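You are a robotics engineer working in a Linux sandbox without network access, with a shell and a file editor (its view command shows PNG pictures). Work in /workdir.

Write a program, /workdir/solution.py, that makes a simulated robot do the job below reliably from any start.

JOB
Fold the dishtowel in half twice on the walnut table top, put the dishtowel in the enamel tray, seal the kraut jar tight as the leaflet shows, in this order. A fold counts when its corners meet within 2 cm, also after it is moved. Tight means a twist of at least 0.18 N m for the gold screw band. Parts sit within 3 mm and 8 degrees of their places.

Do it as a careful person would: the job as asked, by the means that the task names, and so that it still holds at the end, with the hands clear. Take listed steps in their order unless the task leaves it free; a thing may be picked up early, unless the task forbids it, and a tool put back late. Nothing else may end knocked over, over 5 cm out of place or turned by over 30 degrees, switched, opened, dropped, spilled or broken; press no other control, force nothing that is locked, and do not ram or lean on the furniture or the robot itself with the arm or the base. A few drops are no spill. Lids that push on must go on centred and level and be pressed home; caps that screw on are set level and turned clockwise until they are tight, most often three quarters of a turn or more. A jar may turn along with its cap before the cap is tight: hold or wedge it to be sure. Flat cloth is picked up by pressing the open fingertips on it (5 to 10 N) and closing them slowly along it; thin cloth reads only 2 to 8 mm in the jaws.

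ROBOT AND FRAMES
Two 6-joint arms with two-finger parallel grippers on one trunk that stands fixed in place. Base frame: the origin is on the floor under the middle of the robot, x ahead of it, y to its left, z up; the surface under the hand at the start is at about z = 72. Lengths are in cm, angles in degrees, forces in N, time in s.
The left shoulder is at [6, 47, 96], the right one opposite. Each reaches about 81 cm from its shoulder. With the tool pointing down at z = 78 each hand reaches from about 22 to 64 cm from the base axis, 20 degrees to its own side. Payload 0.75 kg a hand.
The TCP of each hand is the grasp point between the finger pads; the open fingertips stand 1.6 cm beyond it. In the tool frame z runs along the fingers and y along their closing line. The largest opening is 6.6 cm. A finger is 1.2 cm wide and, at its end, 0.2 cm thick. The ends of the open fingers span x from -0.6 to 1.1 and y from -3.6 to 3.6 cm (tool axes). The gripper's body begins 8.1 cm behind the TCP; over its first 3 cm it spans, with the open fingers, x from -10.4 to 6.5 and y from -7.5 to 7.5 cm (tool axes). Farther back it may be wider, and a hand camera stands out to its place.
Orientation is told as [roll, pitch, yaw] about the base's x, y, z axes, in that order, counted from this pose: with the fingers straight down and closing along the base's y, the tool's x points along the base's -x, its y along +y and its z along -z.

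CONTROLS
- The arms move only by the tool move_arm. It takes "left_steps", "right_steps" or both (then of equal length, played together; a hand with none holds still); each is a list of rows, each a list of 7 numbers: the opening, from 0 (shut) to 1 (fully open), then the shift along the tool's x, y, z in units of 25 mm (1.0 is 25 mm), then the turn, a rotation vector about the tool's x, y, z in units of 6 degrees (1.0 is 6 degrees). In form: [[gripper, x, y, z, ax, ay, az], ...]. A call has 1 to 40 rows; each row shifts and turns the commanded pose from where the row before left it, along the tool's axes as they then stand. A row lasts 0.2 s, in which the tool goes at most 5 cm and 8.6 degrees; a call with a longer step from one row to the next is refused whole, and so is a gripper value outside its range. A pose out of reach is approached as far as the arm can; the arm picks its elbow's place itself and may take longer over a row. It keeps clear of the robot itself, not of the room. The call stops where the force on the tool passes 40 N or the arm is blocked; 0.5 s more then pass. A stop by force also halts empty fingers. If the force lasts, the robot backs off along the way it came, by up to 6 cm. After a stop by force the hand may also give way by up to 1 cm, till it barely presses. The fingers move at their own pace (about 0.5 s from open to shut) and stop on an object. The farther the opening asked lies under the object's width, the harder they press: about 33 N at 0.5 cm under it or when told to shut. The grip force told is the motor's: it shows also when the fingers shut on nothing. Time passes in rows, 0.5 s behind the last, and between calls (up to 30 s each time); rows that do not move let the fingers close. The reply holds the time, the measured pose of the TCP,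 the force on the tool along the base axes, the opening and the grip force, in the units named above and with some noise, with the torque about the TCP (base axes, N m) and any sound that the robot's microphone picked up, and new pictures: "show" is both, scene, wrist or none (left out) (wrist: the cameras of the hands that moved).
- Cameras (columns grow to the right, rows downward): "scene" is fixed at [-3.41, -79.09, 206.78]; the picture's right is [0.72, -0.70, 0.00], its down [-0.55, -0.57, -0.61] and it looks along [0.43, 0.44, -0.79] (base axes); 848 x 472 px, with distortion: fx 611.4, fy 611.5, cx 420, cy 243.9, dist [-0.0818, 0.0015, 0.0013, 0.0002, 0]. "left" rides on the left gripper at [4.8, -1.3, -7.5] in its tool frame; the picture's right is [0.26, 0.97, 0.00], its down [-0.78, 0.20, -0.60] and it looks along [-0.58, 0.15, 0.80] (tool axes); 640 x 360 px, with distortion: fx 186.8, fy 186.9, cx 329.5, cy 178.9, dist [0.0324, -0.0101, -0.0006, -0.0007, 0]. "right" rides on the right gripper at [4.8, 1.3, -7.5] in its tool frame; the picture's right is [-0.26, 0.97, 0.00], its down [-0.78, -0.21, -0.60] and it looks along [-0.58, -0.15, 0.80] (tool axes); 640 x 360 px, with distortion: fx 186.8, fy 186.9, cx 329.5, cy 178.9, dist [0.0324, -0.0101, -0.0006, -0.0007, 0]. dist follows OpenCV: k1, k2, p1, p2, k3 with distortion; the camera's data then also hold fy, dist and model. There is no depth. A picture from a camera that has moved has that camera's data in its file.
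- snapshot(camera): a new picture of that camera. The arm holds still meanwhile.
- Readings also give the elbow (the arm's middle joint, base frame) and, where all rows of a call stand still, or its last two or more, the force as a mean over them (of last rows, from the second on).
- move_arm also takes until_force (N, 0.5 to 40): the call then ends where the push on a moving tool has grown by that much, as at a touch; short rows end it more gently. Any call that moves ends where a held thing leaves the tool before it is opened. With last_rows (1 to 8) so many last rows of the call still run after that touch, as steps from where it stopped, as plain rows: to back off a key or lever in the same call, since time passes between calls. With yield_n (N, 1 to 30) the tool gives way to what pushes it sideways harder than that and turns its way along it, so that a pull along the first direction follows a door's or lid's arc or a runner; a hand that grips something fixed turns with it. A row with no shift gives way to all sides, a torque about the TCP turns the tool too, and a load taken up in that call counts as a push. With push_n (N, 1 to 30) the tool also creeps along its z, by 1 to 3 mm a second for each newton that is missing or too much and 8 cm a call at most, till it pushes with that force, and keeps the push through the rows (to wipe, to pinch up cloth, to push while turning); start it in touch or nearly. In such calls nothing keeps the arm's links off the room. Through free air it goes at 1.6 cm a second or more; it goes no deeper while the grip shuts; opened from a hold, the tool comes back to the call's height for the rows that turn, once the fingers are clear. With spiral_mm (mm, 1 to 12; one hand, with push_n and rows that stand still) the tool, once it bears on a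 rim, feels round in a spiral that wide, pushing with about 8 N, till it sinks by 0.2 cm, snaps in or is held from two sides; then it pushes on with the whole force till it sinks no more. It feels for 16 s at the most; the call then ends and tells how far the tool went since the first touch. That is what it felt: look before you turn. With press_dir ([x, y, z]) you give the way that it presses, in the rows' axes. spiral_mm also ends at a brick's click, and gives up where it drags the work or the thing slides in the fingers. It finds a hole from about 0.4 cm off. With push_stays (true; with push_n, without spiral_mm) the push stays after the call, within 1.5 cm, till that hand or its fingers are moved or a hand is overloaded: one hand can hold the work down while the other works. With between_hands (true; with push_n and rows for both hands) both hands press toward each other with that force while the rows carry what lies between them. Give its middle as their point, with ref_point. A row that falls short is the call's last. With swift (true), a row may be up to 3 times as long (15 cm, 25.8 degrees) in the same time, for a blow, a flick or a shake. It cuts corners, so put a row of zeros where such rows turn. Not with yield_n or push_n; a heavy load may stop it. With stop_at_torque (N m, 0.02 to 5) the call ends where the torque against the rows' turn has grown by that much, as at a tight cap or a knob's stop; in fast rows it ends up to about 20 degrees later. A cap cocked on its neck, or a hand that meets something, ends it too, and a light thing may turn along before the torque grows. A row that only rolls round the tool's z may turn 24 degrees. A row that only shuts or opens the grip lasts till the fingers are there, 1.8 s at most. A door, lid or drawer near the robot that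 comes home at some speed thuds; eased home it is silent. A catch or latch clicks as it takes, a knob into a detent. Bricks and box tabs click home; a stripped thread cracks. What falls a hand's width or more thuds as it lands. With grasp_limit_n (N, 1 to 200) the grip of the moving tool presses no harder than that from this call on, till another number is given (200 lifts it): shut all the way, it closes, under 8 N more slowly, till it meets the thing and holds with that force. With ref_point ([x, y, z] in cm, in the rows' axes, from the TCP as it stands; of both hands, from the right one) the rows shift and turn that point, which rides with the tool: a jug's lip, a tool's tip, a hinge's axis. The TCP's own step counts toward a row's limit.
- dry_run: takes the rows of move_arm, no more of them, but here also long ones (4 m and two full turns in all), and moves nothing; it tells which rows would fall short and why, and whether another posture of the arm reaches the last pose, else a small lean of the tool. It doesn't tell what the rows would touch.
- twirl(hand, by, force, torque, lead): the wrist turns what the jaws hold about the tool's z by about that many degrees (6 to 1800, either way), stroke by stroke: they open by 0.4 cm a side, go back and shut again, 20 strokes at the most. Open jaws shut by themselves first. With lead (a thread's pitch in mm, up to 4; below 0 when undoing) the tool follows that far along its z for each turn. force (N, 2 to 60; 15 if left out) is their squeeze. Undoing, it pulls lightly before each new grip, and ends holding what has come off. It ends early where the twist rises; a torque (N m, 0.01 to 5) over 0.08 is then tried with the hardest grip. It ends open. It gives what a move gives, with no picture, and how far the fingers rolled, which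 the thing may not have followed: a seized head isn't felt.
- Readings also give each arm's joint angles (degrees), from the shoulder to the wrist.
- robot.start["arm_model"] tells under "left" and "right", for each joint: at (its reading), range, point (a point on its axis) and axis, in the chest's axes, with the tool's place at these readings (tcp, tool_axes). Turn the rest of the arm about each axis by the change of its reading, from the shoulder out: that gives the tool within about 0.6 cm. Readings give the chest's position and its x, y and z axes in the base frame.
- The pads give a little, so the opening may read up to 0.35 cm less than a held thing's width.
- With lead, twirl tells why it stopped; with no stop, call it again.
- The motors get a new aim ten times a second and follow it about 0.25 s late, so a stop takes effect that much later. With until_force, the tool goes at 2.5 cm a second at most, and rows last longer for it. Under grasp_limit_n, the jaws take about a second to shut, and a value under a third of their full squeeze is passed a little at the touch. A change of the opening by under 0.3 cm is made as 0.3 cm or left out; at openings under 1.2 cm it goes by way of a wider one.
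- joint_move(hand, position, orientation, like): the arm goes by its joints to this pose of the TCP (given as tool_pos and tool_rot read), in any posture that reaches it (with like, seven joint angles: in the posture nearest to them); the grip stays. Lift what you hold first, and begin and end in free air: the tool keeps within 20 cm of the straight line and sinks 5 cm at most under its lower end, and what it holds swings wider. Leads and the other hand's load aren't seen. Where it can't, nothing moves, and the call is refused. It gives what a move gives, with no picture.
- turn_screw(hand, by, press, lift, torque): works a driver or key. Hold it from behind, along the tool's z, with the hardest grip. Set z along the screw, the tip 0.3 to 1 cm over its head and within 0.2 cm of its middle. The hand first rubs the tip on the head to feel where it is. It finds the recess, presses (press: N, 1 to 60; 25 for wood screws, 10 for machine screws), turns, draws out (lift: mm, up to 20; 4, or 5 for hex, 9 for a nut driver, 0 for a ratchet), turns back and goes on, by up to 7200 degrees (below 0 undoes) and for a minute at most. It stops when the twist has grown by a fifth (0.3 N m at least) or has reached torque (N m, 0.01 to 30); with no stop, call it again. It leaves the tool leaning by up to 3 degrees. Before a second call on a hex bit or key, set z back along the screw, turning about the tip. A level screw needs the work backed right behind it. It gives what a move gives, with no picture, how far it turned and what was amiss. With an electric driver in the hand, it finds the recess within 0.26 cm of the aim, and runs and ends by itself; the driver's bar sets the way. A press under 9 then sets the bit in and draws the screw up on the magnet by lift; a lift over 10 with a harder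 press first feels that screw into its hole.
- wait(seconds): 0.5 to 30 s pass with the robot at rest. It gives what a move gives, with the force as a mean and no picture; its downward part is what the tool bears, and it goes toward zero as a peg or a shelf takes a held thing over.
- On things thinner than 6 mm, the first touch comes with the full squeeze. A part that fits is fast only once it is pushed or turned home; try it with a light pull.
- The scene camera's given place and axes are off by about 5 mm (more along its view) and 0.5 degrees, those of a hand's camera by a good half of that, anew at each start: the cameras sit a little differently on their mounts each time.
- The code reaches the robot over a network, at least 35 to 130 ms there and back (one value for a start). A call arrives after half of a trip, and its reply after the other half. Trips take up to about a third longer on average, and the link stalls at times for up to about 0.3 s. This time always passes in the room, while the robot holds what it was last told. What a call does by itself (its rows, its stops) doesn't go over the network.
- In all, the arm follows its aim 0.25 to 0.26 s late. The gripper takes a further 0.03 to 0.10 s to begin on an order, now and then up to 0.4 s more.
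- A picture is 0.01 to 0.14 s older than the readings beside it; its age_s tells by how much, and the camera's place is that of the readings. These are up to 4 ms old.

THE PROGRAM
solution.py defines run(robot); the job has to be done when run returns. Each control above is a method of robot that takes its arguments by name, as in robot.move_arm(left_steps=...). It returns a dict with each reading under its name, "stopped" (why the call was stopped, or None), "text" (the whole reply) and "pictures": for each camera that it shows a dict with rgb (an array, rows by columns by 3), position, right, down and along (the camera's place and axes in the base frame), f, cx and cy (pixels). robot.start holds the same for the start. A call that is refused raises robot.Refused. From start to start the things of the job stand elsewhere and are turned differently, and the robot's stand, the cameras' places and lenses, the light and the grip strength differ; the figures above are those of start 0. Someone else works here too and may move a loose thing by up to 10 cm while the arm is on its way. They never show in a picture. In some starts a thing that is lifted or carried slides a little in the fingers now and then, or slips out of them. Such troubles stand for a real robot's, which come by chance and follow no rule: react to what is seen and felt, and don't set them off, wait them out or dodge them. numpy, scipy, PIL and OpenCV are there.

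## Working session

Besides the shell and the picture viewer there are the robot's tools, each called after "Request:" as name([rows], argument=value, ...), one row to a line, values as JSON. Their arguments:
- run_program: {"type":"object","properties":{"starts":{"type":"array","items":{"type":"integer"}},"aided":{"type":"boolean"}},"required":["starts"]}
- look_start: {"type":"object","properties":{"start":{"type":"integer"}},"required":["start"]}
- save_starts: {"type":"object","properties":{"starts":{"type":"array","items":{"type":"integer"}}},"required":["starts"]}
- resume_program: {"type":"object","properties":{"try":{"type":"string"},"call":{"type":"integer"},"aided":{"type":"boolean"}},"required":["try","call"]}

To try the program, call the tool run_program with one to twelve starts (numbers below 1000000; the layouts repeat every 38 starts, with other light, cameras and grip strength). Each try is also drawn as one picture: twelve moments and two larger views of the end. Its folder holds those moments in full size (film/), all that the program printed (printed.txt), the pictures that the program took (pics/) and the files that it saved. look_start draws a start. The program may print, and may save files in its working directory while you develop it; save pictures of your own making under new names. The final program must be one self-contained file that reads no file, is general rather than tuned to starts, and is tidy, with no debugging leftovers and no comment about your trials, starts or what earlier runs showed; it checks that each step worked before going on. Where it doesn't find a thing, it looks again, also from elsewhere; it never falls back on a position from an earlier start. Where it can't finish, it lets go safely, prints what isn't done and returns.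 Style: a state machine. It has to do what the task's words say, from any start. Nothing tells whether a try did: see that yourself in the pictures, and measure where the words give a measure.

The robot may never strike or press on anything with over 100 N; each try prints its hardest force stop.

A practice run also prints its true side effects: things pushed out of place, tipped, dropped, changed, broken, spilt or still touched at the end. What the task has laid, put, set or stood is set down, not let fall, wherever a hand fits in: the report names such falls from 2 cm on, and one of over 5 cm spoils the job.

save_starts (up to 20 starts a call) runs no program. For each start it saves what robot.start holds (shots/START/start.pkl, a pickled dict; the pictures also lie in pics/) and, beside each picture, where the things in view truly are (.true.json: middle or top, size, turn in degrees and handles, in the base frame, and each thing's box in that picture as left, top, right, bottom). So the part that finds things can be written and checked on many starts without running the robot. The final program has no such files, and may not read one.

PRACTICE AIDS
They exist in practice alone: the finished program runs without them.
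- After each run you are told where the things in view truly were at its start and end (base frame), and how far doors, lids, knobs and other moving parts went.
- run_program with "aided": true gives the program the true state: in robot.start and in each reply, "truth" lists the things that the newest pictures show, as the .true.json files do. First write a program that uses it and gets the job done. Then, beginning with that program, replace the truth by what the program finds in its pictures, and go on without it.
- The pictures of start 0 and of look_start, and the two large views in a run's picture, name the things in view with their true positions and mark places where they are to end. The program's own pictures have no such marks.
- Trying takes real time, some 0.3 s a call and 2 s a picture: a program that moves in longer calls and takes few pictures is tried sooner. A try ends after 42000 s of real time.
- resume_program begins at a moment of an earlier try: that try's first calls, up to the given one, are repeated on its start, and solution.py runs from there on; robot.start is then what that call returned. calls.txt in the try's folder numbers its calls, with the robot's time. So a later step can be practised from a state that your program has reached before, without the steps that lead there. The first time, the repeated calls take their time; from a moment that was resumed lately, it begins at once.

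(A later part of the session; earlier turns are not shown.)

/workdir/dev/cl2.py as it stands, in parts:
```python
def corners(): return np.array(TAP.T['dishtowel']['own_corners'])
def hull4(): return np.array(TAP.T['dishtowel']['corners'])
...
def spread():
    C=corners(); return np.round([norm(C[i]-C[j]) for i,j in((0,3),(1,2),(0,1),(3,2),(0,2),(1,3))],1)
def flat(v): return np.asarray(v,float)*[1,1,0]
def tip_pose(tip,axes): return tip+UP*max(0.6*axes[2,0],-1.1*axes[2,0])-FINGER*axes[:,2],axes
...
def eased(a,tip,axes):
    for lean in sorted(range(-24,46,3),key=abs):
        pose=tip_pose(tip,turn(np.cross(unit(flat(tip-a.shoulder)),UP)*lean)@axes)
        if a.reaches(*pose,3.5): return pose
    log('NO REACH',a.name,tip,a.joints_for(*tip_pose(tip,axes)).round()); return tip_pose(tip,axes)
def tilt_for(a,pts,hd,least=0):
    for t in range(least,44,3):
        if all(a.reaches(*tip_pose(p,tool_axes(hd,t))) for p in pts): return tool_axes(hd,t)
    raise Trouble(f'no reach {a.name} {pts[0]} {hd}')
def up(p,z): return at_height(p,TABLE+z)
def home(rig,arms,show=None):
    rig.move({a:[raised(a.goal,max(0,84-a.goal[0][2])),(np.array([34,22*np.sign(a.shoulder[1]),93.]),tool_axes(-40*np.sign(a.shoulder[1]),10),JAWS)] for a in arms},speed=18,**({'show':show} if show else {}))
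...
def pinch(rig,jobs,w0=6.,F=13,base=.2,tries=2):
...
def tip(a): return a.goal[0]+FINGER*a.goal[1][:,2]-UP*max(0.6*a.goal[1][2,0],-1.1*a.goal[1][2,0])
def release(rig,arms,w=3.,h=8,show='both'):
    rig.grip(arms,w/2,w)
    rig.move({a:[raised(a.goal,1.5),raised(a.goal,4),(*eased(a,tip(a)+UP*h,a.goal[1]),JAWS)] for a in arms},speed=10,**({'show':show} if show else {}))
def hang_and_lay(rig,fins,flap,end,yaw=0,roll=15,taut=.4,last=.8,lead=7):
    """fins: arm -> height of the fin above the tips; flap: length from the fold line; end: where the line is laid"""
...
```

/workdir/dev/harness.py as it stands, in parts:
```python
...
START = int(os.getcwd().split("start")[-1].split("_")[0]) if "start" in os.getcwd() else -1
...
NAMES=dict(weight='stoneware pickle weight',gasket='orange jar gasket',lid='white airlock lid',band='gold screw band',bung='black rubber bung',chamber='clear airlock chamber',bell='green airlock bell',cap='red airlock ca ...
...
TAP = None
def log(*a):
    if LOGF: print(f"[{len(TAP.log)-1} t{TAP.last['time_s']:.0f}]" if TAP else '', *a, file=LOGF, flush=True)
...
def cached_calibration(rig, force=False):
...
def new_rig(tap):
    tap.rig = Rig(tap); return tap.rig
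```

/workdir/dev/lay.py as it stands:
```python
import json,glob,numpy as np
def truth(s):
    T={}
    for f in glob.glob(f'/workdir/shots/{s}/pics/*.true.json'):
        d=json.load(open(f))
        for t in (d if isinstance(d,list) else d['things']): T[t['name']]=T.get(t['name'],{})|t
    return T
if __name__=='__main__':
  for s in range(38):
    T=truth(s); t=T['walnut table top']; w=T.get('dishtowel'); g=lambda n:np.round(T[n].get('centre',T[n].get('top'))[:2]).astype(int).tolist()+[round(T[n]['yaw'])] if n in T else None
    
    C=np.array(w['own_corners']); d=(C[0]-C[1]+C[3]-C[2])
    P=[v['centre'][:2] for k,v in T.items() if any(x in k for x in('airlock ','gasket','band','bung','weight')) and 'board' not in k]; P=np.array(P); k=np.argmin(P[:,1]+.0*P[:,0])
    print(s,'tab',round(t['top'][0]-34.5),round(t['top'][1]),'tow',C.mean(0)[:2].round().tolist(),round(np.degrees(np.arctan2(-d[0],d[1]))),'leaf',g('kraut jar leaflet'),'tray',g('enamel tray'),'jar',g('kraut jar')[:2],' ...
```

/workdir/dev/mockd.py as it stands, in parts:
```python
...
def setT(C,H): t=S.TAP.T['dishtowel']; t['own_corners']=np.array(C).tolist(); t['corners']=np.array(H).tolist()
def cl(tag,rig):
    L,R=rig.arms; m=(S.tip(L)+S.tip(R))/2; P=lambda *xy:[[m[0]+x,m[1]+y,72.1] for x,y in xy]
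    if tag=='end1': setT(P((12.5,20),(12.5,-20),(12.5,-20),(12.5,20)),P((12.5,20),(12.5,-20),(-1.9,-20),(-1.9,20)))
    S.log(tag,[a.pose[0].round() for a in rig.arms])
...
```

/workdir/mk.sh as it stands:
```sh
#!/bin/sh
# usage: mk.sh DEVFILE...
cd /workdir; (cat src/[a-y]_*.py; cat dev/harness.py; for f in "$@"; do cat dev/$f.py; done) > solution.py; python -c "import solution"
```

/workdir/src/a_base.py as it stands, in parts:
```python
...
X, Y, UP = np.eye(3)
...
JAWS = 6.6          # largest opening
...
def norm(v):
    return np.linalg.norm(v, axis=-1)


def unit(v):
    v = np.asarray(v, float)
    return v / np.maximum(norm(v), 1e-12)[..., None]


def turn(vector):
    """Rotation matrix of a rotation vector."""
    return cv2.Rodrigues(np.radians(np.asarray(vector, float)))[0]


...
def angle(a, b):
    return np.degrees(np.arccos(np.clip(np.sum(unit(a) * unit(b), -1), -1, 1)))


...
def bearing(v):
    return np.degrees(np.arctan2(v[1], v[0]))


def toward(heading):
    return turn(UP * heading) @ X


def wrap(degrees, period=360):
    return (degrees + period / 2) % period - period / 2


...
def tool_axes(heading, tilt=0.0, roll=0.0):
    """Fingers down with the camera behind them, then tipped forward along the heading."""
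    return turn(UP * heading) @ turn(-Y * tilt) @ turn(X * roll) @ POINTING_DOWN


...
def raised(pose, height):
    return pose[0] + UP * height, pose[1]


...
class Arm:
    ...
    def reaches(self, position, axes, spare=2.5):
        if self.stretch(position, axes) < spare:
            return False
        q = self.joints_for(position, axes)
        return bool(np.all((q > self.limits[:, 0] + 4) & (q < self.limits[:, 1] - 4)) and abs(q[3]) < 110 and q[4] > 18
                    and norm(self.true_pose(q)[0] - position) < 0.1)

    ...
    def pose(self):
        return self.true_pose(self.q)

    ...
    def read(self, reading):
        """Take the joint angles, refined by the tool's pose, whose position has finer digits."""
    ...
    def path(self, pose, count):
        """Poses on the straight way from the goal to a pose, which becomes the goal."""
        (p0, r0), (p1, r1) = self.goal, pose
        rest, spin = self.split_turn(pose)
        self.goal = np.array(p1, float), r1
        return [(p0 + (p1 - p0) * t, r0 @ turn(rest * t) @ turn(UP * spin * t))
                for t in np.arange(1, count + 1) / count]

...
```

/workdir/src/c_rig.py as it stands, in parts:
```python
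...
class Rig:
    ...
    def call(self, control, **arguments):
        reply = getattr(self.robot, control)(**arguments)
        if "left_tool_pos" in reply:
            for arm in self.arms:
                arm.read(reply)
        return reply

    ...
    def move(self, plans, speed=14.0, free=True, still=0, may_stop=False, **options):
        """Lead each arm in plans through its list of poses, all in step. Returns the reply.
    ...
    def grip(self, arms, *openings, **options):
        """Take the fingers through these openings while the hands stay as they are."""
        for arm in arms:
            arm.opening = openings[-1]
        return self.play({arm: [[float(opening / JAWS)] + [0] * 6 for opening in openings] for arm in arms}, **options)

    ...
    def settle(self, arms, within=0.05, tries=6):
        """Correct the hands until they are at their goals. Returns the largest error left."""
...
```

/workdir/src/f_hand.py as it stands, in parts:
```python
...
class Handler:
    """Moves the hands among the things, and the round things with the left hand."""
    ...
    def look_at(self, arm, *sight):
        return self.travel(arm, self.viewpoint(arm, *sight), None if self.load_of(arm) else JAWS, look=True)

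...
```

View /workdir/v/a.png

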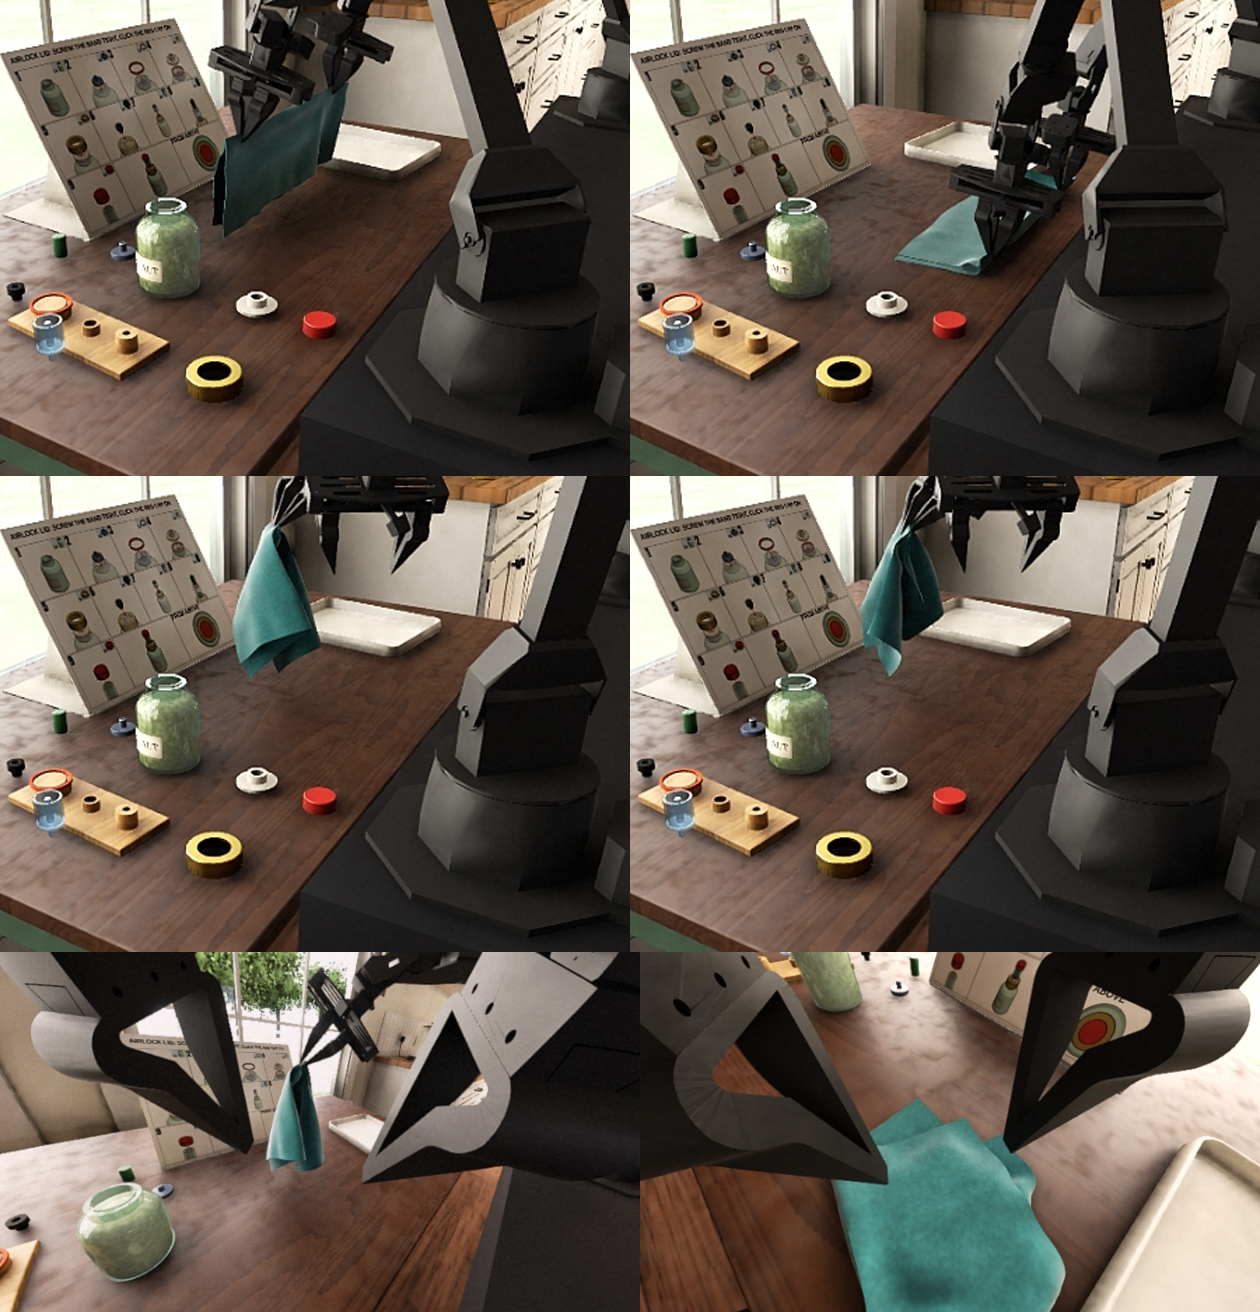

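```bash
cd /workdir; python dev/lay.py | cut -c1-170; cat dev/mockd.py
```

```text
0 tab 30 -3 tow [51.0, -5.0] 0 leaf None tray [62, -42, -114] jar [68, 20] part [51.0, 23.0]
1 tab 30 -3 tow [51.0, -5.0] 0 leaf None tray [59, -41, -93] jar [65, 22] part [35.0, 14.0]
2 tab 24 -8 tow [44.0, -9.0] -3 leaf None tray [51, -46, -73] jar [62, 20] part [45.0, 16.0]
3 tab 24 2 tow [46.0, 0.0] 0 leaf None tray [51, -34, -96] jar [51, 30] part [62.0, 26.0]
4 tab 24 2 tow [46.0, 0.0] 0 leaf None tray [53, -38, -89] jar [57, 26] part [35.0, 26.0]
5 tab 24 2 tow [44.0, 0.0] 3 leaf [76, 0, -83] tray None jar [53, 33] part [41.0, 24.0]
6 tab 24 -3 tow [46.0, -6.0] 3 leaf None tray [44, -44, -79] jar [60, 21] part [49.0, 20.0]
7 tab 24 2 tow [43.0, 1.0] -1 leaf None tray [50, -39, -117] jar [49, 30] part [28.0, 26.0]
8 tab 24 -8 tow [49.0, -11.0] 0 leaf None tray [54, -47, -83] jar [62, 20] part [46.0, 12.0]
9 tab 24 2 tow [46.0, 0.0] 0 leaf None tray [54, -39, -70] jar [59, 26] part [37.0, 18.0]
10 tab 24 -8 tow [46.0, -10.0] 0 leaf None tray [50, -49, -66] jar [44, 17] part [31.0, 18.0]
11 tab 20 -3 tow [41.0, -5.0] 0 leaf [74, -1, -94] tray [53, -42, -64] jar [50, 23] part [33.0, 16.0]
12 tab 20 7 tow [41.0, 5.0] 0 leaf [67, 16, -91] tray [45, -34, -120] jar [49, 31] part [38.0, 32.0]
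13 tab 20 -3 tow [41.0, -5.0] 0 leaf None tray None jar [50, 21] part [42.0, 16.0]
14 tab 24 2 tow [47.0, -1.0] 0 leaf None tray [54, -38, -117] jar [50, 29] part [38.0, 24.0]
15 tab 30 -8 tow [51.0, -10.0] 0 leaf None tray None jar [58, 15] part [47.0, 14.0]
16 tab 24 2 tow [48.0, -1.0] 0 leaf None tray None jar [55, 28] part [32.0, 25.0]
17 tab 24 2 tow [47.0, 0.0] -2 leaf [76, 4, -94] tray None jar [57, 26] part [46.0, 24.0]
18 tab 30 7 tow [53.0, 4.0] -2 leaf None tray [61, -35, -111] jar [60, 36] part [72.0, 32.0]
19 tab 24 2 tow [46.0, 0.0] 0 leaf [75, 16, -97] tray [45, -38, -113] jar [56, 26] part [32.0, 22.0]
20 tab 24 7 tow [46.0, 5.0] 0 leaf None tray [46, -32, -106] jar [59, 31] part [46.0, 31.0]
21 tab 20 -3 tow [37.0, -4.0] -4 leaf [75, 7, -87] tray [48, -38, -94] jar [57, 20] part [48.0, 18.0]
22 tab 30 -3 tow [51.0, -5.0] 0 leaf None tray [46, -42, -101] jar [65, 26] part [44.0, 13.0]
23 tab 24 2 tow [42.0, -0.0] 1 leaf [77, 2, -84] tray [47, -37, -83] jar [59, 28] part [26.0, 24.0]
24 tab 30 2 tow [51.0, 0.0] 0 leaf None tray None jar [57, 29] part [42.0, 26.0]
25 tab 24 2 tow [43.0, -1.0] 0 leaf None tray [54, -38, -100] jar [57, 26] part [39.0, 25.0]
26 tab 24 -8 tow [46.0, -10.0] 0 leaf None tray [53, -46, -88] jar [52, 22] part [35.0, 12.0]
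27 tab 24 -8 tow [46.0, -10.0] 0 leaf None tray [56, -48, -69] jar [61, 22] part [56.0, 12.0]
28 tab 30 -3 tow [51.0, -5.0] 0 leaf None tray [62, -43, -120] jar [65, 25] part [52.0, 19.0]
29 tab 20 7 tow [41.0, 5.0] 0 leaf [75, 8, -93] tray [51, -31, -100] jar [57, 34] part [34.0, 18.0]
30 tab 24 2 tow [46.0, 0.0] 0 leaf None tray [42, -37, -108] jar [53, 25] part [41.0, 22.0]
31 tab 20 -3 tow [46.0, -5.0] 3 leaf None tray [50, -42, -109] jar [49, 20] part [59.0, 14.0]
32 tab 24 -8 tow [46.0, -10.0] 0 leaf None tray [54, -48, -115] jar [60, 20] part [52.0, 9.0]
33 tab 24 2 tow [50.0, -1.0] -2 leaf None tray [59, -36, -113] jar [55, 26] part [65.0, 22.0]
34 tab 30 -8 tow [51.0, -10.0] 0 leaf None tray None jar [60, 23] part [41.0, 16.0]
35 tab 24 -8 tow [42.0, -10.0] 1 leaf None tray [42, -46, -80] jar [54, 16] part [32.0, 13.0]
36 tab 24 2 tow [41.0, -1.0] -1 leaf [76, -2, -91] tray [55, -40, -87] jar [58, 26] part [38.0, 26.0]
37 tab 24 7 tow [46.0, 5.0] 0 leaf None tray [54, -29, -83] jar [60, 36] part [43.0, 24.0]
import sys; sys.argv,arg=sys.argv[:1],sys.argv[1]
from mock import *
def move_arm(s,show=None,**k):
    moved=[a for a in s.arms if a.name+'_steps' in k]; n=len(k[moved[0].name+'_steps'])
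    for i in range(n):
        for a in moved:
            row=k[a.name+'_steps'][i]; p,R=a.command; a.command=p+R@np.array(row[1:4])*2.5,R@turn(np.array(row[4:])*6); q=a.inverse(*a.command,a.q); a.q=q; a.width=max(row[0]*JAWS,.3)
            if np.any(q<a.limits[:,0])or np.any(q>a.limits[:,1]) or norm(a.forward(q)[0]-a.command[0])>.1: s.bad.append((len(S.TAP.log),a.name,q.round(),a.command[0].round()))
            P=hand_points(1.)[0]; P=P[P[:,2]<-6]@a.command[1].T+a.command[0]; low=P[P[:,2]<83]
            if len(low) and low[:,0].min()<s.near[0]: s.near=(float(low[:,0].min().round(1)),len(S.TAP.log))
            if P[:,2].min()<s.low[0]: s.low=(float(P[:,2].min().round(1)),len(S.TAP.log))
        sc=Scene(); sc.boxes={}; sc.mind_hand(s.arms[0].command); P=hand_points(1.)[0]@s.arms[1].command[1].T+s.arms[1].command[0]; g=sc.gaps(P).min()+1.5
        if g<s.minroom[0]: s.minroom=(float(round(g,1)),len(S.TAP.log))
    for a in moved: b=getattr(S.TAP.rig,a.name); a.q=b.joints_for(*b.goal,a.q)
    s.t+=.2*n+.6; r=s.reply([a.name for a in moved] if show else ()); return r
Fake.move_arm=move_arm
def setT(C,H): t=S.TAP.T['dishtowel']; t['own_corners']=np.array(C).tolist(); t['corners']=np.array(H).tolist()
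def cl(tag,rig):
    L,R=rig.arms; m=(S.tip(L)+S.tip(R))/2; P=lambda *xy:[[m[0]+x,m[1]+y,72.1] for x,y in xy]
    if tag=='end1': setT(P((12.5,20),(12.5,-20),(12.5,-20),(12.5,20)),P((12.5,20),(12.5,-20),(-1.9,-20),(-1.9,20)))
    S.log(tag,[a.pose[0].round() for a in rig.arms])
def rel(tag):
    if 'laid' in tag:
        e,n=S.frame2(); o=S.up(S.tip(S.TAP.rig.right),.1)-e*2-n*1.5; setT([o+e*20+n*14.5]*4,[o,o+e*20,o+e*20+n*14.5,o+n*14.5])
    S.log(tag,S.TAP.rig.right.pose[0].round(),angle(S.TAP.rig.right.pose[1][:,2],-UP).round())
S.cl=cl; S.rel=rel
for n in eval(arg):
    F=setup(n); S.START=n; S.LOGF=open(f'/tmp/mock{n}.txt','w'); S.TAP=S.Tap(F); F.near=F.low=(99,)
    try: S.experiment(S.TAP); o='ok'
    except Exception as e: S.log(traceback.format_exc()); o=repr(e)
    S.LOGF.close(); L=open(f'/tmp/mock{n}.txt').read()
    print(n,o,'t%.0f'%F.t,'gap',F.minroom,'near',F.near,'low',F.low,'bad',len(F.bad),F.bad[:1],'noreach',L.count('NO REACH'),flush=True)
```

```bash
cd /workdir; cat > dev/cl6.py <<'E'
def rel(tag):
    e,n=TAP.e,TAP.n; C=corners(); m=(C[0]+C[3])/2
    log(tag,'REL',' '.join(f"c{i}({(C[i]-m)@e:+.1f},{(C[i]-m)@n:+.1f})" for i in(0,3,2,1)),'max',spread().max(),'z',(C[[0,3,2,1],2]-72).round(1).tolist(),'top',TAP.T['dishtowel']['top_z'],'m',m[:2].round(1).tolist(),'open',TAP.T['dishtowel']['lies_open'])
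def tray_frame(h):
    t=h.scene.boxes['tray']; ax=t.axes[:,0]*np.sign(t.axes[0,0]); return flat(t.middle),ax,np.cross(UP,ax)
def fold_a(rig,r,xe,yo,T):
    L,R=rig.arms; C=corners(); c=flat(C.mean(0)); v=unit(flat(C[0]-C[1]+C[3]-C[2])); u=np.cross(v,UP)
    jobs={L:(c+v*r,tilt_for(L,[up(c+v*r,0)],bearing(u)-90)),R:(c-v*r,tool_axes(bearing(u)-90,T))}
    if not R.reaches(*tip_pose(up(c-v*r,0),jobs[R][1])): jobs[R]=c-v*r,tilt_for(R,[up(c-v*r,0)],bearing(u)-90)
    pinch(rig,jobs); hang_and_lay(rig,{a:3 for a in jobs},14.9,np.array([xe,yo,0]),lead=5,taut=.25)
def wiper(rig,prof,slack,speed,extra):
    L,R=rig.arms; TAP.e,TAP.n=Y,X; tl,tr=flat(tip(L)),flat(tip(R)); A0=R.goal[1]; C0=corners()
    rig.grip([L],1.5,3); rig.move({L:[raised(L.goal,1.5),raised(L.goal,4),(*eased(L,tip(L)+UP*9,L.goal[1]),JAWS),(np.array([30,30,97.]),tool_axes(-60,15))]},speed=14); log('strip',spread(),hull4().tolist())
    O=(tl+tr)/2-X*2.2; rad=norm(tr-O); a0=bearing(tr-O); T0=turn(UP*90)@A0; goal=np.zeros(3)
    def at(t,el,sl,z0=1.):
        az=a0*(1-2*t); p=O+goal*t+(rad-sl)*(toward(az)*np.cos(np.radians(el))+UP*np.sin(np.radians(el)))
        return eased(R,up(p,p[2]+z0),turn(UP*(180*t-90))@T0)
    def way(ts,prof): return [at(t,np.interp(t,*prof),slack*np.interp(t,(0,.1,.8,1),(0,1,1,0))) for t in ts]
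    rig.move({R:way(np.linspace(0,.5,9)[1:],prof)},speed=speed,free=False,show='scene' if speed<20 else None); rel('half')
    goal=flat((corners()-C0)[[0,3]].mean(0))
    rig.move({R:way(np.linspace(.5,1,9)[1:],prof)},speed=speed,free=False,still=1,show='scene'); rel('wiped'); log('bottom moved',goal,flat((corners()-C0)[[0,3]].mean(0)),'tip err',R.pose[0]-R.goal[0])
    for x in extra:
        if x=='low': rig.move({R:[at(t,3,.3) for t in(.94,.88,.82,.88,.94)]+[at(1,0,0)]},speed=10,free=False,still=1)
        if x=='mid': rig.move({R:[at(.97,20,.5),at(.88,25,.5),at(.8,20,.5),at(.87,8,.3),at(.94,3,0),at(1,0,0)]},speed=10,free=False,still=1)
        if x=='flap': rig.move({R:[at(1,18,.3),at(1,0,0),at(1,18,.3),at(1,0,0)]},speed=25,free=False,still=1)
        if x=='out': rig.move({R:[at(1.07,8,0),at(1.1,2,0),at(1.05,0,0),at(1,0,0)]},speed=10,free=False,still=1)
        rel(x)
    release(rig,[R],3,8,show=None); rel('released'); log(hull4().tolist())
def top_view(rig,h,a,c,dist=22):
    try: h.look_at(a,up(c,0),dist,10,bearing(c-a.shoulder))
    except Trouble as e: log(e)
def scoop2(rig,jobs,d,rho,depth,w0=5.):
    T=turn(np.cross(d,UP)*rho); c=T@d
    way=lambda a,x,w,z=0:(*tip_pose(up(jobs[a][0]+d*x,.25+z)+c*w/2,T@jobs[a][1]),w)
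    side=lambda a:Y*np.sign(a.shoulder[1])*4*(len(jobs)>1)
    rig.move({a:[(*eased(a,up(p+side(a),8),turn(np.cross(d,UP)*rho*.6)@A),w0),way(a,-1.5,w0,1.5)] for a,(p,A) in jobs.items()},speed=16,still=1); rig.settle(list(jobs),.2,2)
    rig.move({a:[way(a,-1.5,w0,-.15),way(a,depth,w0,-.15)] for a in jobs},speed=4,free=False,still=1,show='wrist',may_stop=True); rel('scooped')
    rig.move({a:[way(a,depth,w) for w in np.linspace(w0,0,6)[1:]] for a in jobs},speed=2,free=False,still=3,may_stop=True)
    if rig.stopped: rig.grip(list(jobs),0,0)
    log('widths',[a.width for a in jobs])
    rig.move({a:[eased(a,up(p+d*(depth+.5),3),A)] for a,(p,A) in jobs.items()},speed=8,free=False,may_stop=True)
def packet():
    """corner C of the packet, from the bottom pair"""
    C=corners(); return flat(C[0]+C[3])/2-TAP.n*14.7-TAP.e*20.1
def rehang(rig,xe,yo,rho,depth):
    L,R=rig.arms; o=packet(); jobs={}
    for a,s,y in((L,1,17.8),(R,-1,2.4)):
        p=o+Y*y; jobs[a]=p,tool_axes(-90*s,24)
    scoop2(rig,jobs,X,rho,depth)
    hang_and_lay(rig,{a:depth for a in jobs},14.9,np.array([xe-2+depth,yo,0]),lead=4,taut=.15); rel('relaid')
    release(rig,rig.arms,3,8,show=None); rel('released'); log(hull4().tolist())
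def stage(rig,target,spin):
    R=rig.right; c=packet()+TAP.e*10+TAP.n*7.3; p=c-Y*2; hd=bearing(p-R.shoulder); A=tool_axes(hd); q=target+turn(UP*spin)@(p-c)
    at=lambda x,s,z=0.,f=0.:(*eased(R,up(x,.55+z),turn(UP*spin*s)@A),6.,-UP*f)
    rig.move({R:[at(p,0,5),at(p,0,1.5)]},speed=14,still=1)
    rig.move({R:[at(p,0),at(p,0,0,5)]+[at(p+(q-p)*t,s,0,5) for t,s in((.3,.05),(.6,.4),(1,1))]+[at(q,1),at(q,1,1.5),at(q,1,6)]},speed=8,free=False,may_stop=True,show='scene')
    TAP.e,TAP.n=turn(UP*spin)@TAP.e,turn(UP*spin)@TAP.n; rel('staged'); log('stage err',packet()+TAP.e*10+TAP.n*7.3-target,hull4().tolist())
def transfer6(rig,h,how,par,rho,depth):
    R=rig.right; t,ax,ay=tray_frame(h); spin=wrap(bearing(ay)-bearing(TAP.n))
    def grip_axes(p,d): 
        hd=min((bearing(d)+90,bearing(d)-90),key=lambda x:abs(wrap(x-bearing(p-R.shoulder)-(-spin/2 if how=='hang' else 0)))); return tilt_for(R,[up(p,0)],hd)
    if how=='C':
        g=unit(ay*14.9-ax*20.1); stage(rig,t+g*33,spin); p=packet(); scoop2(rig,{R:(p,grip_axes(p,g))},g,rho,depth+.7); A=R.goal[1]; end=t-g*10.5
        way=[(p+g*3,par),(p,par),(end+g*6,par),(end+g*2,3.5),(end,1.5)]
        rig.move({R:[eased(R,up(q,z),A) for q,z in way[:2]]+[eased(R,up(t+g*8,par),A)]},speed=8,free=False,show='scene')
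        rig.move({R:[eased(R,up(q,z),turn(np.cross(g,UP)*r)@A) for (q,z),r in zip(way[2:],(10,15,20))]},speed=8,free=False)
    if how=='drag':
        stage(rig,t+ay*25,spin); g=ay; p=packet()+TAP.e*10; scoop2(rig,{R:(p,grip_axes(p,g))},g,rho,depth); A=R.goal[1]; end=t-g*(7.5-depth+.5)
        rig.move({R:[eased(R,up(q,z),A) for q,z in((p+g*3,par),(t+g*5,par))]},speed=8,free=False,show='scene')
        rig.move({R:[eased(R,up(q,z),turn(np.cross(g,UP)*r)@A) for q,z,r in((end+g*5,min(par,6),10),(end+g*2,3,15),(end,1.3,15))]},speed=8,free=False)
    if how=='hang':
        g=TAP.n; p=packet()+TAP.e*par; scoop2(rig,{R:(p,grip_axes(p,g))},g,rho,depth); A=R.goal[1]; hh=np.hypot(14.9-depth,abs(par-10))+1; B=turn(UP*spin)@A
        end=t-ay*(7.5-depth+.5)-ax*(par-10); path=[up(end+ay*x,z) for x,z in((hh+1.5,hh+3.5),(hh+.5,hh-1),(hh-3.5,hh-4.5),(2,3),(0,1.3))]; top=up(p+g*8,hh+4)
        rig.move({R:[eased(R,up(p+g*4,8),A),eased(R,top,A)]+[eased(R,top+(path[0]-top)*s,turn(UP*spin*s)@A) for s in(.25,.5,.75,1)]},speed=12,free=False,still=3,show='scene')
        rig.move({R:[eased(R,q,turn(np.cross(ay,UP)*r)@B) for q,r in zip(path,(10,15,15,15,15))]},speed=8,free=False); TAP.e,TAP.n=-ax,ay
    rel('down'); release(rig,[R],3,9,show=None); rel('tray'); log('in tray',((hull4()-t)@np.array([ax,ay]).T).round(1).tolist()); top_view(rig,h,R,t,24)
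E
cat > dev/x12.py <<'E'
V1=((0,.15,.6,.85,1),(0,25,25,8,0)); V2=((0,.15,.4,.75,1),(0,30,45,20,0)); V3=((0,.15,.45,.75,.9,1),(0,40,65,40,22,0)); V4=((0,.12,.3,.55,.8,1),(0,22,30,10,4,0)); V5=((0,.1,.3,.6,.8,1),(0,35,55,25,7,0))
PLAN={0:(V1,10,('low','mid','flap'),30,1.5,'C',6),7:(V2,10,('flap','low','out'),22,2.,'C',8),14:(V3,10,('mid','low','flap'),30,2.2,'C',5),3:(V4,10,('out','mid','low'),22,1.5,'drag',7),
      4:(V5,10,('low','flap','out'),30,1.5,'drag',9),6:(V1,22,('flap','out','mid'),22,2.,'drag',5.5),13:(V2,22,('out','low','mid'),30,2.2,'drag',7),2:(V3,22,('low','out','mid'),22,1.5,'hang',15),
      5:(V4,22,('flap','mid','low'),30,1.5,'hang',13),8:(V5,22,('mid','flap','low'),22,2.,'hang',10),11:(V2,10,('low','mid','out'),30,2.2,'hang',10),18:(V1,10,('mid','out','low'),30,2.,'hang',17)}
def experiment(tap):
    rig=new_rig(tap); scene,_=cached_calibration(rig); h=Handler(rig,scene); L,R=rig.arms; rig.call('snapshot',camera='scene')
    prof,speed,extra,rho,depth,how,par=PLAN[START]; E=tap.T[NAMES['table']]['top'][0]-34.5; log(PLAN[START],E)
    t,ax,ay=tray_frame(h); xe=max(35,E+4.5); wall=max([q[1] for s in np.linspace(-1,1,9) if (q:=t+ay*11+ax*13.5*s)[0]<xe+22]+[-99]); yo=max(wall+21,min(-6,corners().mean(0)[1])); log('yo',yo)
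    fold_a(rig,17.6,xe,yo,22); wiper(rig,prof,1.,speed,extra); top_view(rig,h,R,packet()+Y*12+X*8)
    rehang(rig,xe+1,yo+8,rho,depth); home(rig,[L]); top_view(rig,h,R,packet()+Y*12+X*8)
    transfer6(rig,h,how,par,rho,depth)
E
./mk.sh cl2 cl6 x12; cd dev; python - <<'E'
s=open('mockd.py').read()
a=s.index("def cl(tag,rig):"); b=s.index("S.cl=cl")
s=s[:a]+'''def cl(tag,rig):
    L,R=rig.arms; m=(S.tip(L)+S.tip(R))/2; P=lambda *xy:[[m[0]+x,m[1]+y,72.1] for x,y in xy]; w=20 if norm(S.tip(L)-S.tip(R))>22 else 10
    if tag=='laid': setT(P((12.7,w),(12.7,-w),(12.7,-w),(12.7,w)),P((12.5,20),(12.5,-20),(-1.9,-20),(-1.9,20)))
    S.log(tag,[a.pose[0].round() for a in rig.arms])
def rel(tag):
    if tag=='staged':
        o=S.up(S.tip(S.TAP.rig.right),.1); e,n=S.TAP.e,S.TAP.n; setT([o+e*12+n*7.3]*4,[o]*4)
    S.log(tag,S.TAP.rig.right.pose[0].round(),angle(S.TAP.rig.right.pose[1][:,2],-UP).round())
'''+s[b:]
open('mockd.py','w').write(s)
E
OMP_NUM_THREADS=1 timeout 500 python mockd.py "[0,2,3,4,5,6,7,8,11,13,14,18]"
```

```text
0 ok t103 gap (3.5, 22) near (19.8, 19) low (74.5, 21) bad 60 [(22, 'left', array([  49.,   29.,  123., -200.,    4.,  155.]), array([35., 13., 76.]))] noreach 0
2 ok t104 gap (2.8, 30) near (21.5, 20) low (75.3, 21) bad 67 [(28, 'left', array([  43.,    6.,  112., -176.,  -50.,  170.]), array([34., 19., 92.]))] noreach 0
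3 ok t105 gap (3.5, 22) near (21.5, 20) low (74.0, 13) bad 25 [(19, 'left', array([  46.,   24.,  133.,  167.,    9., -216.]), array([33., 18., 76.]))] noreach 0
4 ok t105 gap (3.5, 22) near (19.9, 19) low (74.5, 21) bad 60 [(22, 'left', array([  50.,   29.,  121., -198.,    3.,  154.]), array([35., 12., 76.]))] noreach 0
5 ok t117 gap (2.1, 30) near (19.9, 19) low (74.5, 21) bad 60 [(22, 'left', array([  50.,   29.,  121., -198.,    3.,  154.]), array([35., 12., 76.]))] noreach 0
6 ok t104 gap (3.6, 22) near (21.5, 20) low (75.0, 3) bad 3 [(28, 'left', array([  42.,    5.,  113., -176.,  -50.,  169.]), array([34., 20., 92.]))] noreach 0
7 ok t102 gap (3.5, 22) near (21.5, 20) low (75.0, 4) bad 25 [(19, 'left', array([  48.,   25.,  131.,  173.,    8., -220.]), array([33., 16., 76.]))] noreach 0
8 ok t103 gap (3.4, 22) near (21.6, 20) low (75.1, 3) bad 84 [(29, 'right', array([  51.,   32.,   87., -175.,  -47.,  159.]), array([37., -6., 84.]))] noreach 1
11 ok t104 gap (3.5, 22) near (19.9, 19) low (74.5, 21) bad 117 [(22, 'left', array([  49.,   30.,  120., -210.,    3.,  165.]), array([36., 12., 76.]))] noreach 0
13 ok t106 gap (3.5, 22) near (19.9, 19) low (74.5, 21) bad 58 [(22, 'left', array([  49.,   30.,  120., -210.,    3.,  165.]), array([36., 12., 76.]))] noreach 0
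14 ok t104 gap (3.8, 22) near (19.8, 19) low (74.4, 21) bad 3 [(28, 'left', array([  41.,    4.,  114., -176.,  -50.,  167.]), array([35., 20., 92.]))] noreach 0
18 ok t129 gap (-0.4, 30) near (19.1, 14) low (73.8, 32) bad 94 [(12, 'right', array([58., 72., 28.,  9., 46., -8.]), array([42., 14., 77.]))] noreach 17
```

```bash
cd /workdir; python - <<'E'
s=open('dev/cl6.py').read()
s=s.replace("p=o+Y*y; jobs[a]=p,tool_axes(-90*s,24)","p=o+Y*y; jobs[a]=p,tool_axes(90,0 if s>0 else 22)")
s=s.replace("(np.array([30,30,97.]),tool_axes(-60,15))","(np.array([33,28,95.]),tool_axes(0,10))")
s=s.replace("    L,R=rig.arms; o=packet(); jobs={}\n","    L,R=rig.arms; o=packet(); jobs={}; rig.move({R:[raised(R.goal,3),(up(o-Y*4,12),tool_axes(90,15))],L:[(np.array([35,30,92.]),tool_axes(50,5)),(up(o+Y*24,14),tool_axes(90,0))]},speed=18)\n")
open('dev/cl6.py','w').write(s)
s=open('dev/x12.py').read(); s=s.replace("18:(V1","44:(V1"); open('dev/x12.py','w').write(s)
E
./mk.sh cl2 cl6 x12; cd dev; OMP_NUM_THREADS=1 timeout 500 python mockd.py "[0,2,3,4,5,6,7,8,11,13,14]"; cat /tmp/mock8.txt | cut -c1-150
```

```text
0 ok t110 gap (2.8, 23) near (20.1, 20) low (74.6, 3) bad 28 [(20, 'left', array([ 59.,  24., 115., -35.,  35., 177.]), array([33., 15., 80.]))] noreach 0
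2 ok t110 gap (2.7, 23) near (21.5, 21) low (75.5, 3) bad 86 [(20, 'left', array([ 63.,  37., 100., -33.,  37., 179.]), array([33.,  8., 76.]))] noreach 0
3 ok t112 gap (2.4, 23) near (21.5, 21) low (74.0, 13) bad 24 [(20, 'left', array([ 57.,  28., 118., -43.,  27., 184.]), array([33., 17., 76.]))] noreach 0
4 ok t111 gap (2.9, 20) near (20.1, 20) low (74.7, 22) bad 28 [(20, 'left', array([ 60.,  25., 113., -34.,  36., 177.]), array([33., 14., 80.]))] noreach 0
5 ok t123 gap (2.0, 31) near (20.1, 20) low (74.7, 22) bad 28 [(20, 'left', array([ 60.,  25., 113., -34.,  36., 177.]), array([33., 14., 80.]))] noreach 0
6 ok t110 gap (2.9, 20) near (21.5, 21) low (75.0, 3) bad 25 [(20, 'left', array([ 61.,  34., 107., -36.,  33., 180.]), array([33., 11., 76.]))] noreach 0
7 ok t109 gap (2.9, 20) near (21.5, 21) low (75.0, 4) bad 25 [(20, 'left', array([ 58.,  30., 115., -41.,  29., 183.]), array([33., 15., 76.]))] noreach 0
8 ok t124 gap (2.9, 22) near (21.5, 21) low (75.1, 3) bad 23 [(20, 'left', array([ 64.,  39.,  96., -32.,  39., 178.]), array([33.,  7., 76.]))] noreach 1
11 ok t110 gap (2.9, 20) near (20.1, 20) low (74.7, 22) bad 88 [(20, 'left', array([ 60.,  25., 113., -34.,  36., 177.]), array([33., 14., 80.]))] noreach 0
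13 ok t112 gap (2.9, 20) near (20.1, 20) low (74.7, 22) bad 29 [(20, 'left', array([ 60.,  25., 113., -34.,  36., 177.]), array([33., 14., 80.]))] noreach 0
14 ok t111 gap (1.9, 23) near (20.1, 20) low (74.6, 22) bad 29 [(20, 'left', array([ 56.,  20., 122., -38.,  31., 178.]), array([33., 19., 80.]))] noreach 0
[1 t0] (((0, 0.1, 0.3, 0.6, 0.8, 1), (0, 35, 55, 25, 7, 0)), 22, ('mid', 'flap', 'low'), 22, 2.0, 'hang', 10) 24.5
[1 t0] yo -10.674999999999999
[7 t15] high [array([52.,  7., 89.]), array([ 53., -28.,  89.])]
[8 t19] laid [array([35.,  7., 75.]), array([ 35., -28.,  75.])]
[10 t24] strip [ 0.  0. 40. 40. 40. 40.] [[47.5, 9.325000000000003, 72.1], [47.5, -30.674999999999997, 72.1], [33.1, -30.674999999999997, 72.1], [33.1
[11 t28] half [ 46. -11.  85.] 22.0
[12 t32] wiped [35.  7. 75.] 22.0
[12 t32] bottom moved [0. 0. 0.] [0. 0. 0.] tip err [-0. -0. -0.]
[13 t36] mid [35.  7. 75.] 22.0
[14 t39] flap [35.  7. 75.] 22.0
[15 t42] low [35.  7. 75.] 22.0
[17 t45] released [35.  7. 83.] 22.0
[17 t45] [[47.5, 9.325000000000003, 72.1], [47.5, -30.674999999999997, 72.1], [33.1, -30.674999999999997, 72.1], [33.1, 9.325000000000003, 72.1]]
[21 t55] scooped [37. -9. 75.] 31.0
[22 t58] widths [0.3, 0.3]
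[25 t65] high [array([53.,  5., 89.]), array([ 54., -11.,  90.])]
[26 t69] laid [array([36.,  5., 74.]), array([ 36., -11.,  75.])]
[26 t69] relaid [ 36. -11.  75.] 22.0
[28 t72] released [ 36. -11.  83.] 22.0
[28 t72] [[48.5, 17.325000000000003, 72.1], [48.5, -22.674999999999997, 72.1], [34.1, -22.674999999999997, 72.1], [34.1, 17.325000000000003, 72.1]]
[32 t84] scooped [38. -3. 75.] 22.0
[33 t87] widths [0.3]
[34 t89] NO REACH right [ 53.35 -37.87  89.4 ] [  11.   28.   78.    0.   73. -176.]
[38 t114] down [ 55. -54.  75.] 15.0
[40 t117] tray [ 55. -54.  84.] 15.0
[40 t117] in tray [[1.9, 64.8], [-3.0, 25.1], [-17.3, 26.8], [-12.4, 66.5]]
```

```bash
cd /workdir; python - <<'E'
s=open('dev/cl6.py').read()
s=s.replace("tool_axes(90,0 if s>0 else 22)","tool_axes(-90*s,10 if s>0 else 33)")
s=s.replace("L:[(np.array([35,30,92.]),tool_axes(50,5)),(up(o+Y*24,14),tool_axes(90,0))]","L:[(np.array([35,30,92.]),tool_axes(-50,5)),(up(o+Y*24,14),tool_axes(-90,5))]").replace("(up(o-Y*4,12),tool_axes(90,15))","(up(o-Y*4,12),tool_axes(90,25))")
s=s.replace("(np.array([33,28,95.]),tool_axes(0,10))","(np.array([33,28,95.]),tool_axes(-45,10))")
s=s.replace("R=rig.right; t,ax,ay=tray_frame(h); spin=","R=rig.right; t,ax,ay=tray_frame(h)\n    if how=='hang': ax,ay=-ax,-ay\n    spin=")
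s=s.replace("abs(wrap(x-bearing(p-R.shoulder)-(-spin/2 if how=='hang' else 0)))","abs(wrap(x-bearing(p-R.shoulder)))")
open('dev/cl6.py','w').write(s)
E
./mk.sh cl2 cl6 x12; cd dev; OMP_NUM_THREADS=1 timeout 500 python mockd.py "[0,2,3,4,5,6,7,8,11,13,14]"
```

```text
0 ok t105 gap (3.1, 23) near (20.0, 20) low (73.4, 22) bad 60 [(30, 'right', array([  56.,   35.,   86., -177.,  -37.,  173.]), array([36., -1., 83.]))] noreach 0
2 ok t102 gap (2.8, 31) near (21.4, 21) low (74.0, 22) bad 25 [(20, 'right', array([  54.,   32.,  119.,  158.,   11., -200.]), array([33., -7., 76.]))] noreach 0
3 ok t107 gap (3.4, 23) near (21.4, 21) low (74.0, 13) bad 114 [(30, 'right', array([  59.,   41.,   74., -178.,  -43.,  174.]), array([36.,  4., 83.]))] noreach 0
4 ok t106 gap (3.1, 23) near (20.0, 20) low (73.4, 22) bad 86 [(30, 'right', array([  56.,   33.,   88., -177.,  -36.,  173.]), array([36., -1., 83.]))] noreach 0
5 ok t101 gap (2.1, 31) near (20.0, 20) low (73.4, 22) bad 112 [(30, 'right', array([  56.,   34.,   88., -177.,  -37.,  172.]), array([36., -2., 83.]))] noreach 0
6 ok t106 gap (2.7, 23) near (21.4, 21) low (74.0, 22) bad 25 [(20, 'right', array([  56.,   35.,  113.,  161.,    7., -200.]), array([33., -4., 76.]))] noreach 0
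7 ok t108 gap (2.3, 30) near (21.5, 21) low (74.3, 22) bad 216 [(20, 'right', array([  59.,   38.,  105.,  167.,    2., -204.]), array([33., -1., 76.]))] noreach 0
8 ok t101 gap (3.5, 20) near (21.4, 21) low (74.1, 22) bad 26 [(20, 'right', array([  52.,   31.,  122.,  156.,   13., -200.]), array([33., -9., 76.]))] noreach 0
11 ok t102 gap (3.1, 23) near (20.0, 20) low (73.4, 22) bad 112 [(30, 'right', array([  55.,   35.,   85., -178.,  -39.,  174.]), array([37., -1., 83.]))] noreach 0
13 ok t108 gap (3.1, 23) near (20.0, 20) low (73.4, 22) bad 89 [(30, 'right', array([  55.,   34.,   88., -177.,  -36.,  172.]), array([37., -2., 83.]))] noreach 0
14 ok t106 gap (3.3, 23) near (20.1, 21) low (73.3, 22) bad 177 [(23, 'right', array([  57.,   40.,   99., -276.,    3.,  238.]), array([36.,  1., 77.]))] noreach 0
```

```bash
cd /workdir; python - <<'E'
s=open('dev/cl6.py').read()
s=s.replace("tool_axes(-90*s,10 if s>0 else 33)","tool_axes(-90*s,14 if s>0 else 22)").replace("((L,1,17.8),(R,-1,2.4))","((L,1,18.7),(R,-1,1.5))").replace("tool_axes(90,25))]","tool_axes(90,20))]")
s=s.replace("scoop2(rig,jobs,X,rho,depth)","scoop2(rig,jobs,X,min(rho,27),depth)")
open('dev/cl6.py','w').write(s)
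E
./mk.sh cl2 cl6 x12; cd dev; OMP_NUM_THREADS=1 timeout 500 python mockd.py "[0,2,3,4,5,6,7,8,11,13,14]"
```

```text
0 ok t105 gap (2.9, 23) near (20.5, 21) low (74.6, 3) bad 0 [] noreach 0
2 ok t102 gap (2.8, 31) near (21.4, 21) low (75.5, 3) bad 0 [] noreach 0
3 ok t107 gap (3.0, 23) near (21.5, 21) low (74.0, 13) bad 0 [] noreach 0
4 ok t106 gap (2.9, 23) near (20.5, 21) low (74.8, 4) bad 0 [] noreach 0
5 ok t101 gap (2.1, 31) near (20.4, 31) low (74.9, 4) bad 0 [] noreach 0
6 ok t106 gap (3.0, 23) near (21.4, 21) low (75.0, 3) bad 0 [] noreach 0
7 ok t104 gap (3.0, 23) near (21.4, 21) low (75.0, 4) bad 0 [] noreach 0
8 ok t101 gap (2.9, 23) near (21.4, 21) low (75.1, 3) bad 0 [] noreach 0
11 ok t102 gap (2.9, 23) near (20.5, 21) low (75.1, 22) bad 0 [] noreach 0
13 ok t107 gap (2.9, 23) near (20.5, 21) low (75.1, 22) bad 0 [] noreach 0
14 ok t106 gap (3.0, 23) near (20.6, 21) low (74.8, 4) bad 0 [] noreach 0
```

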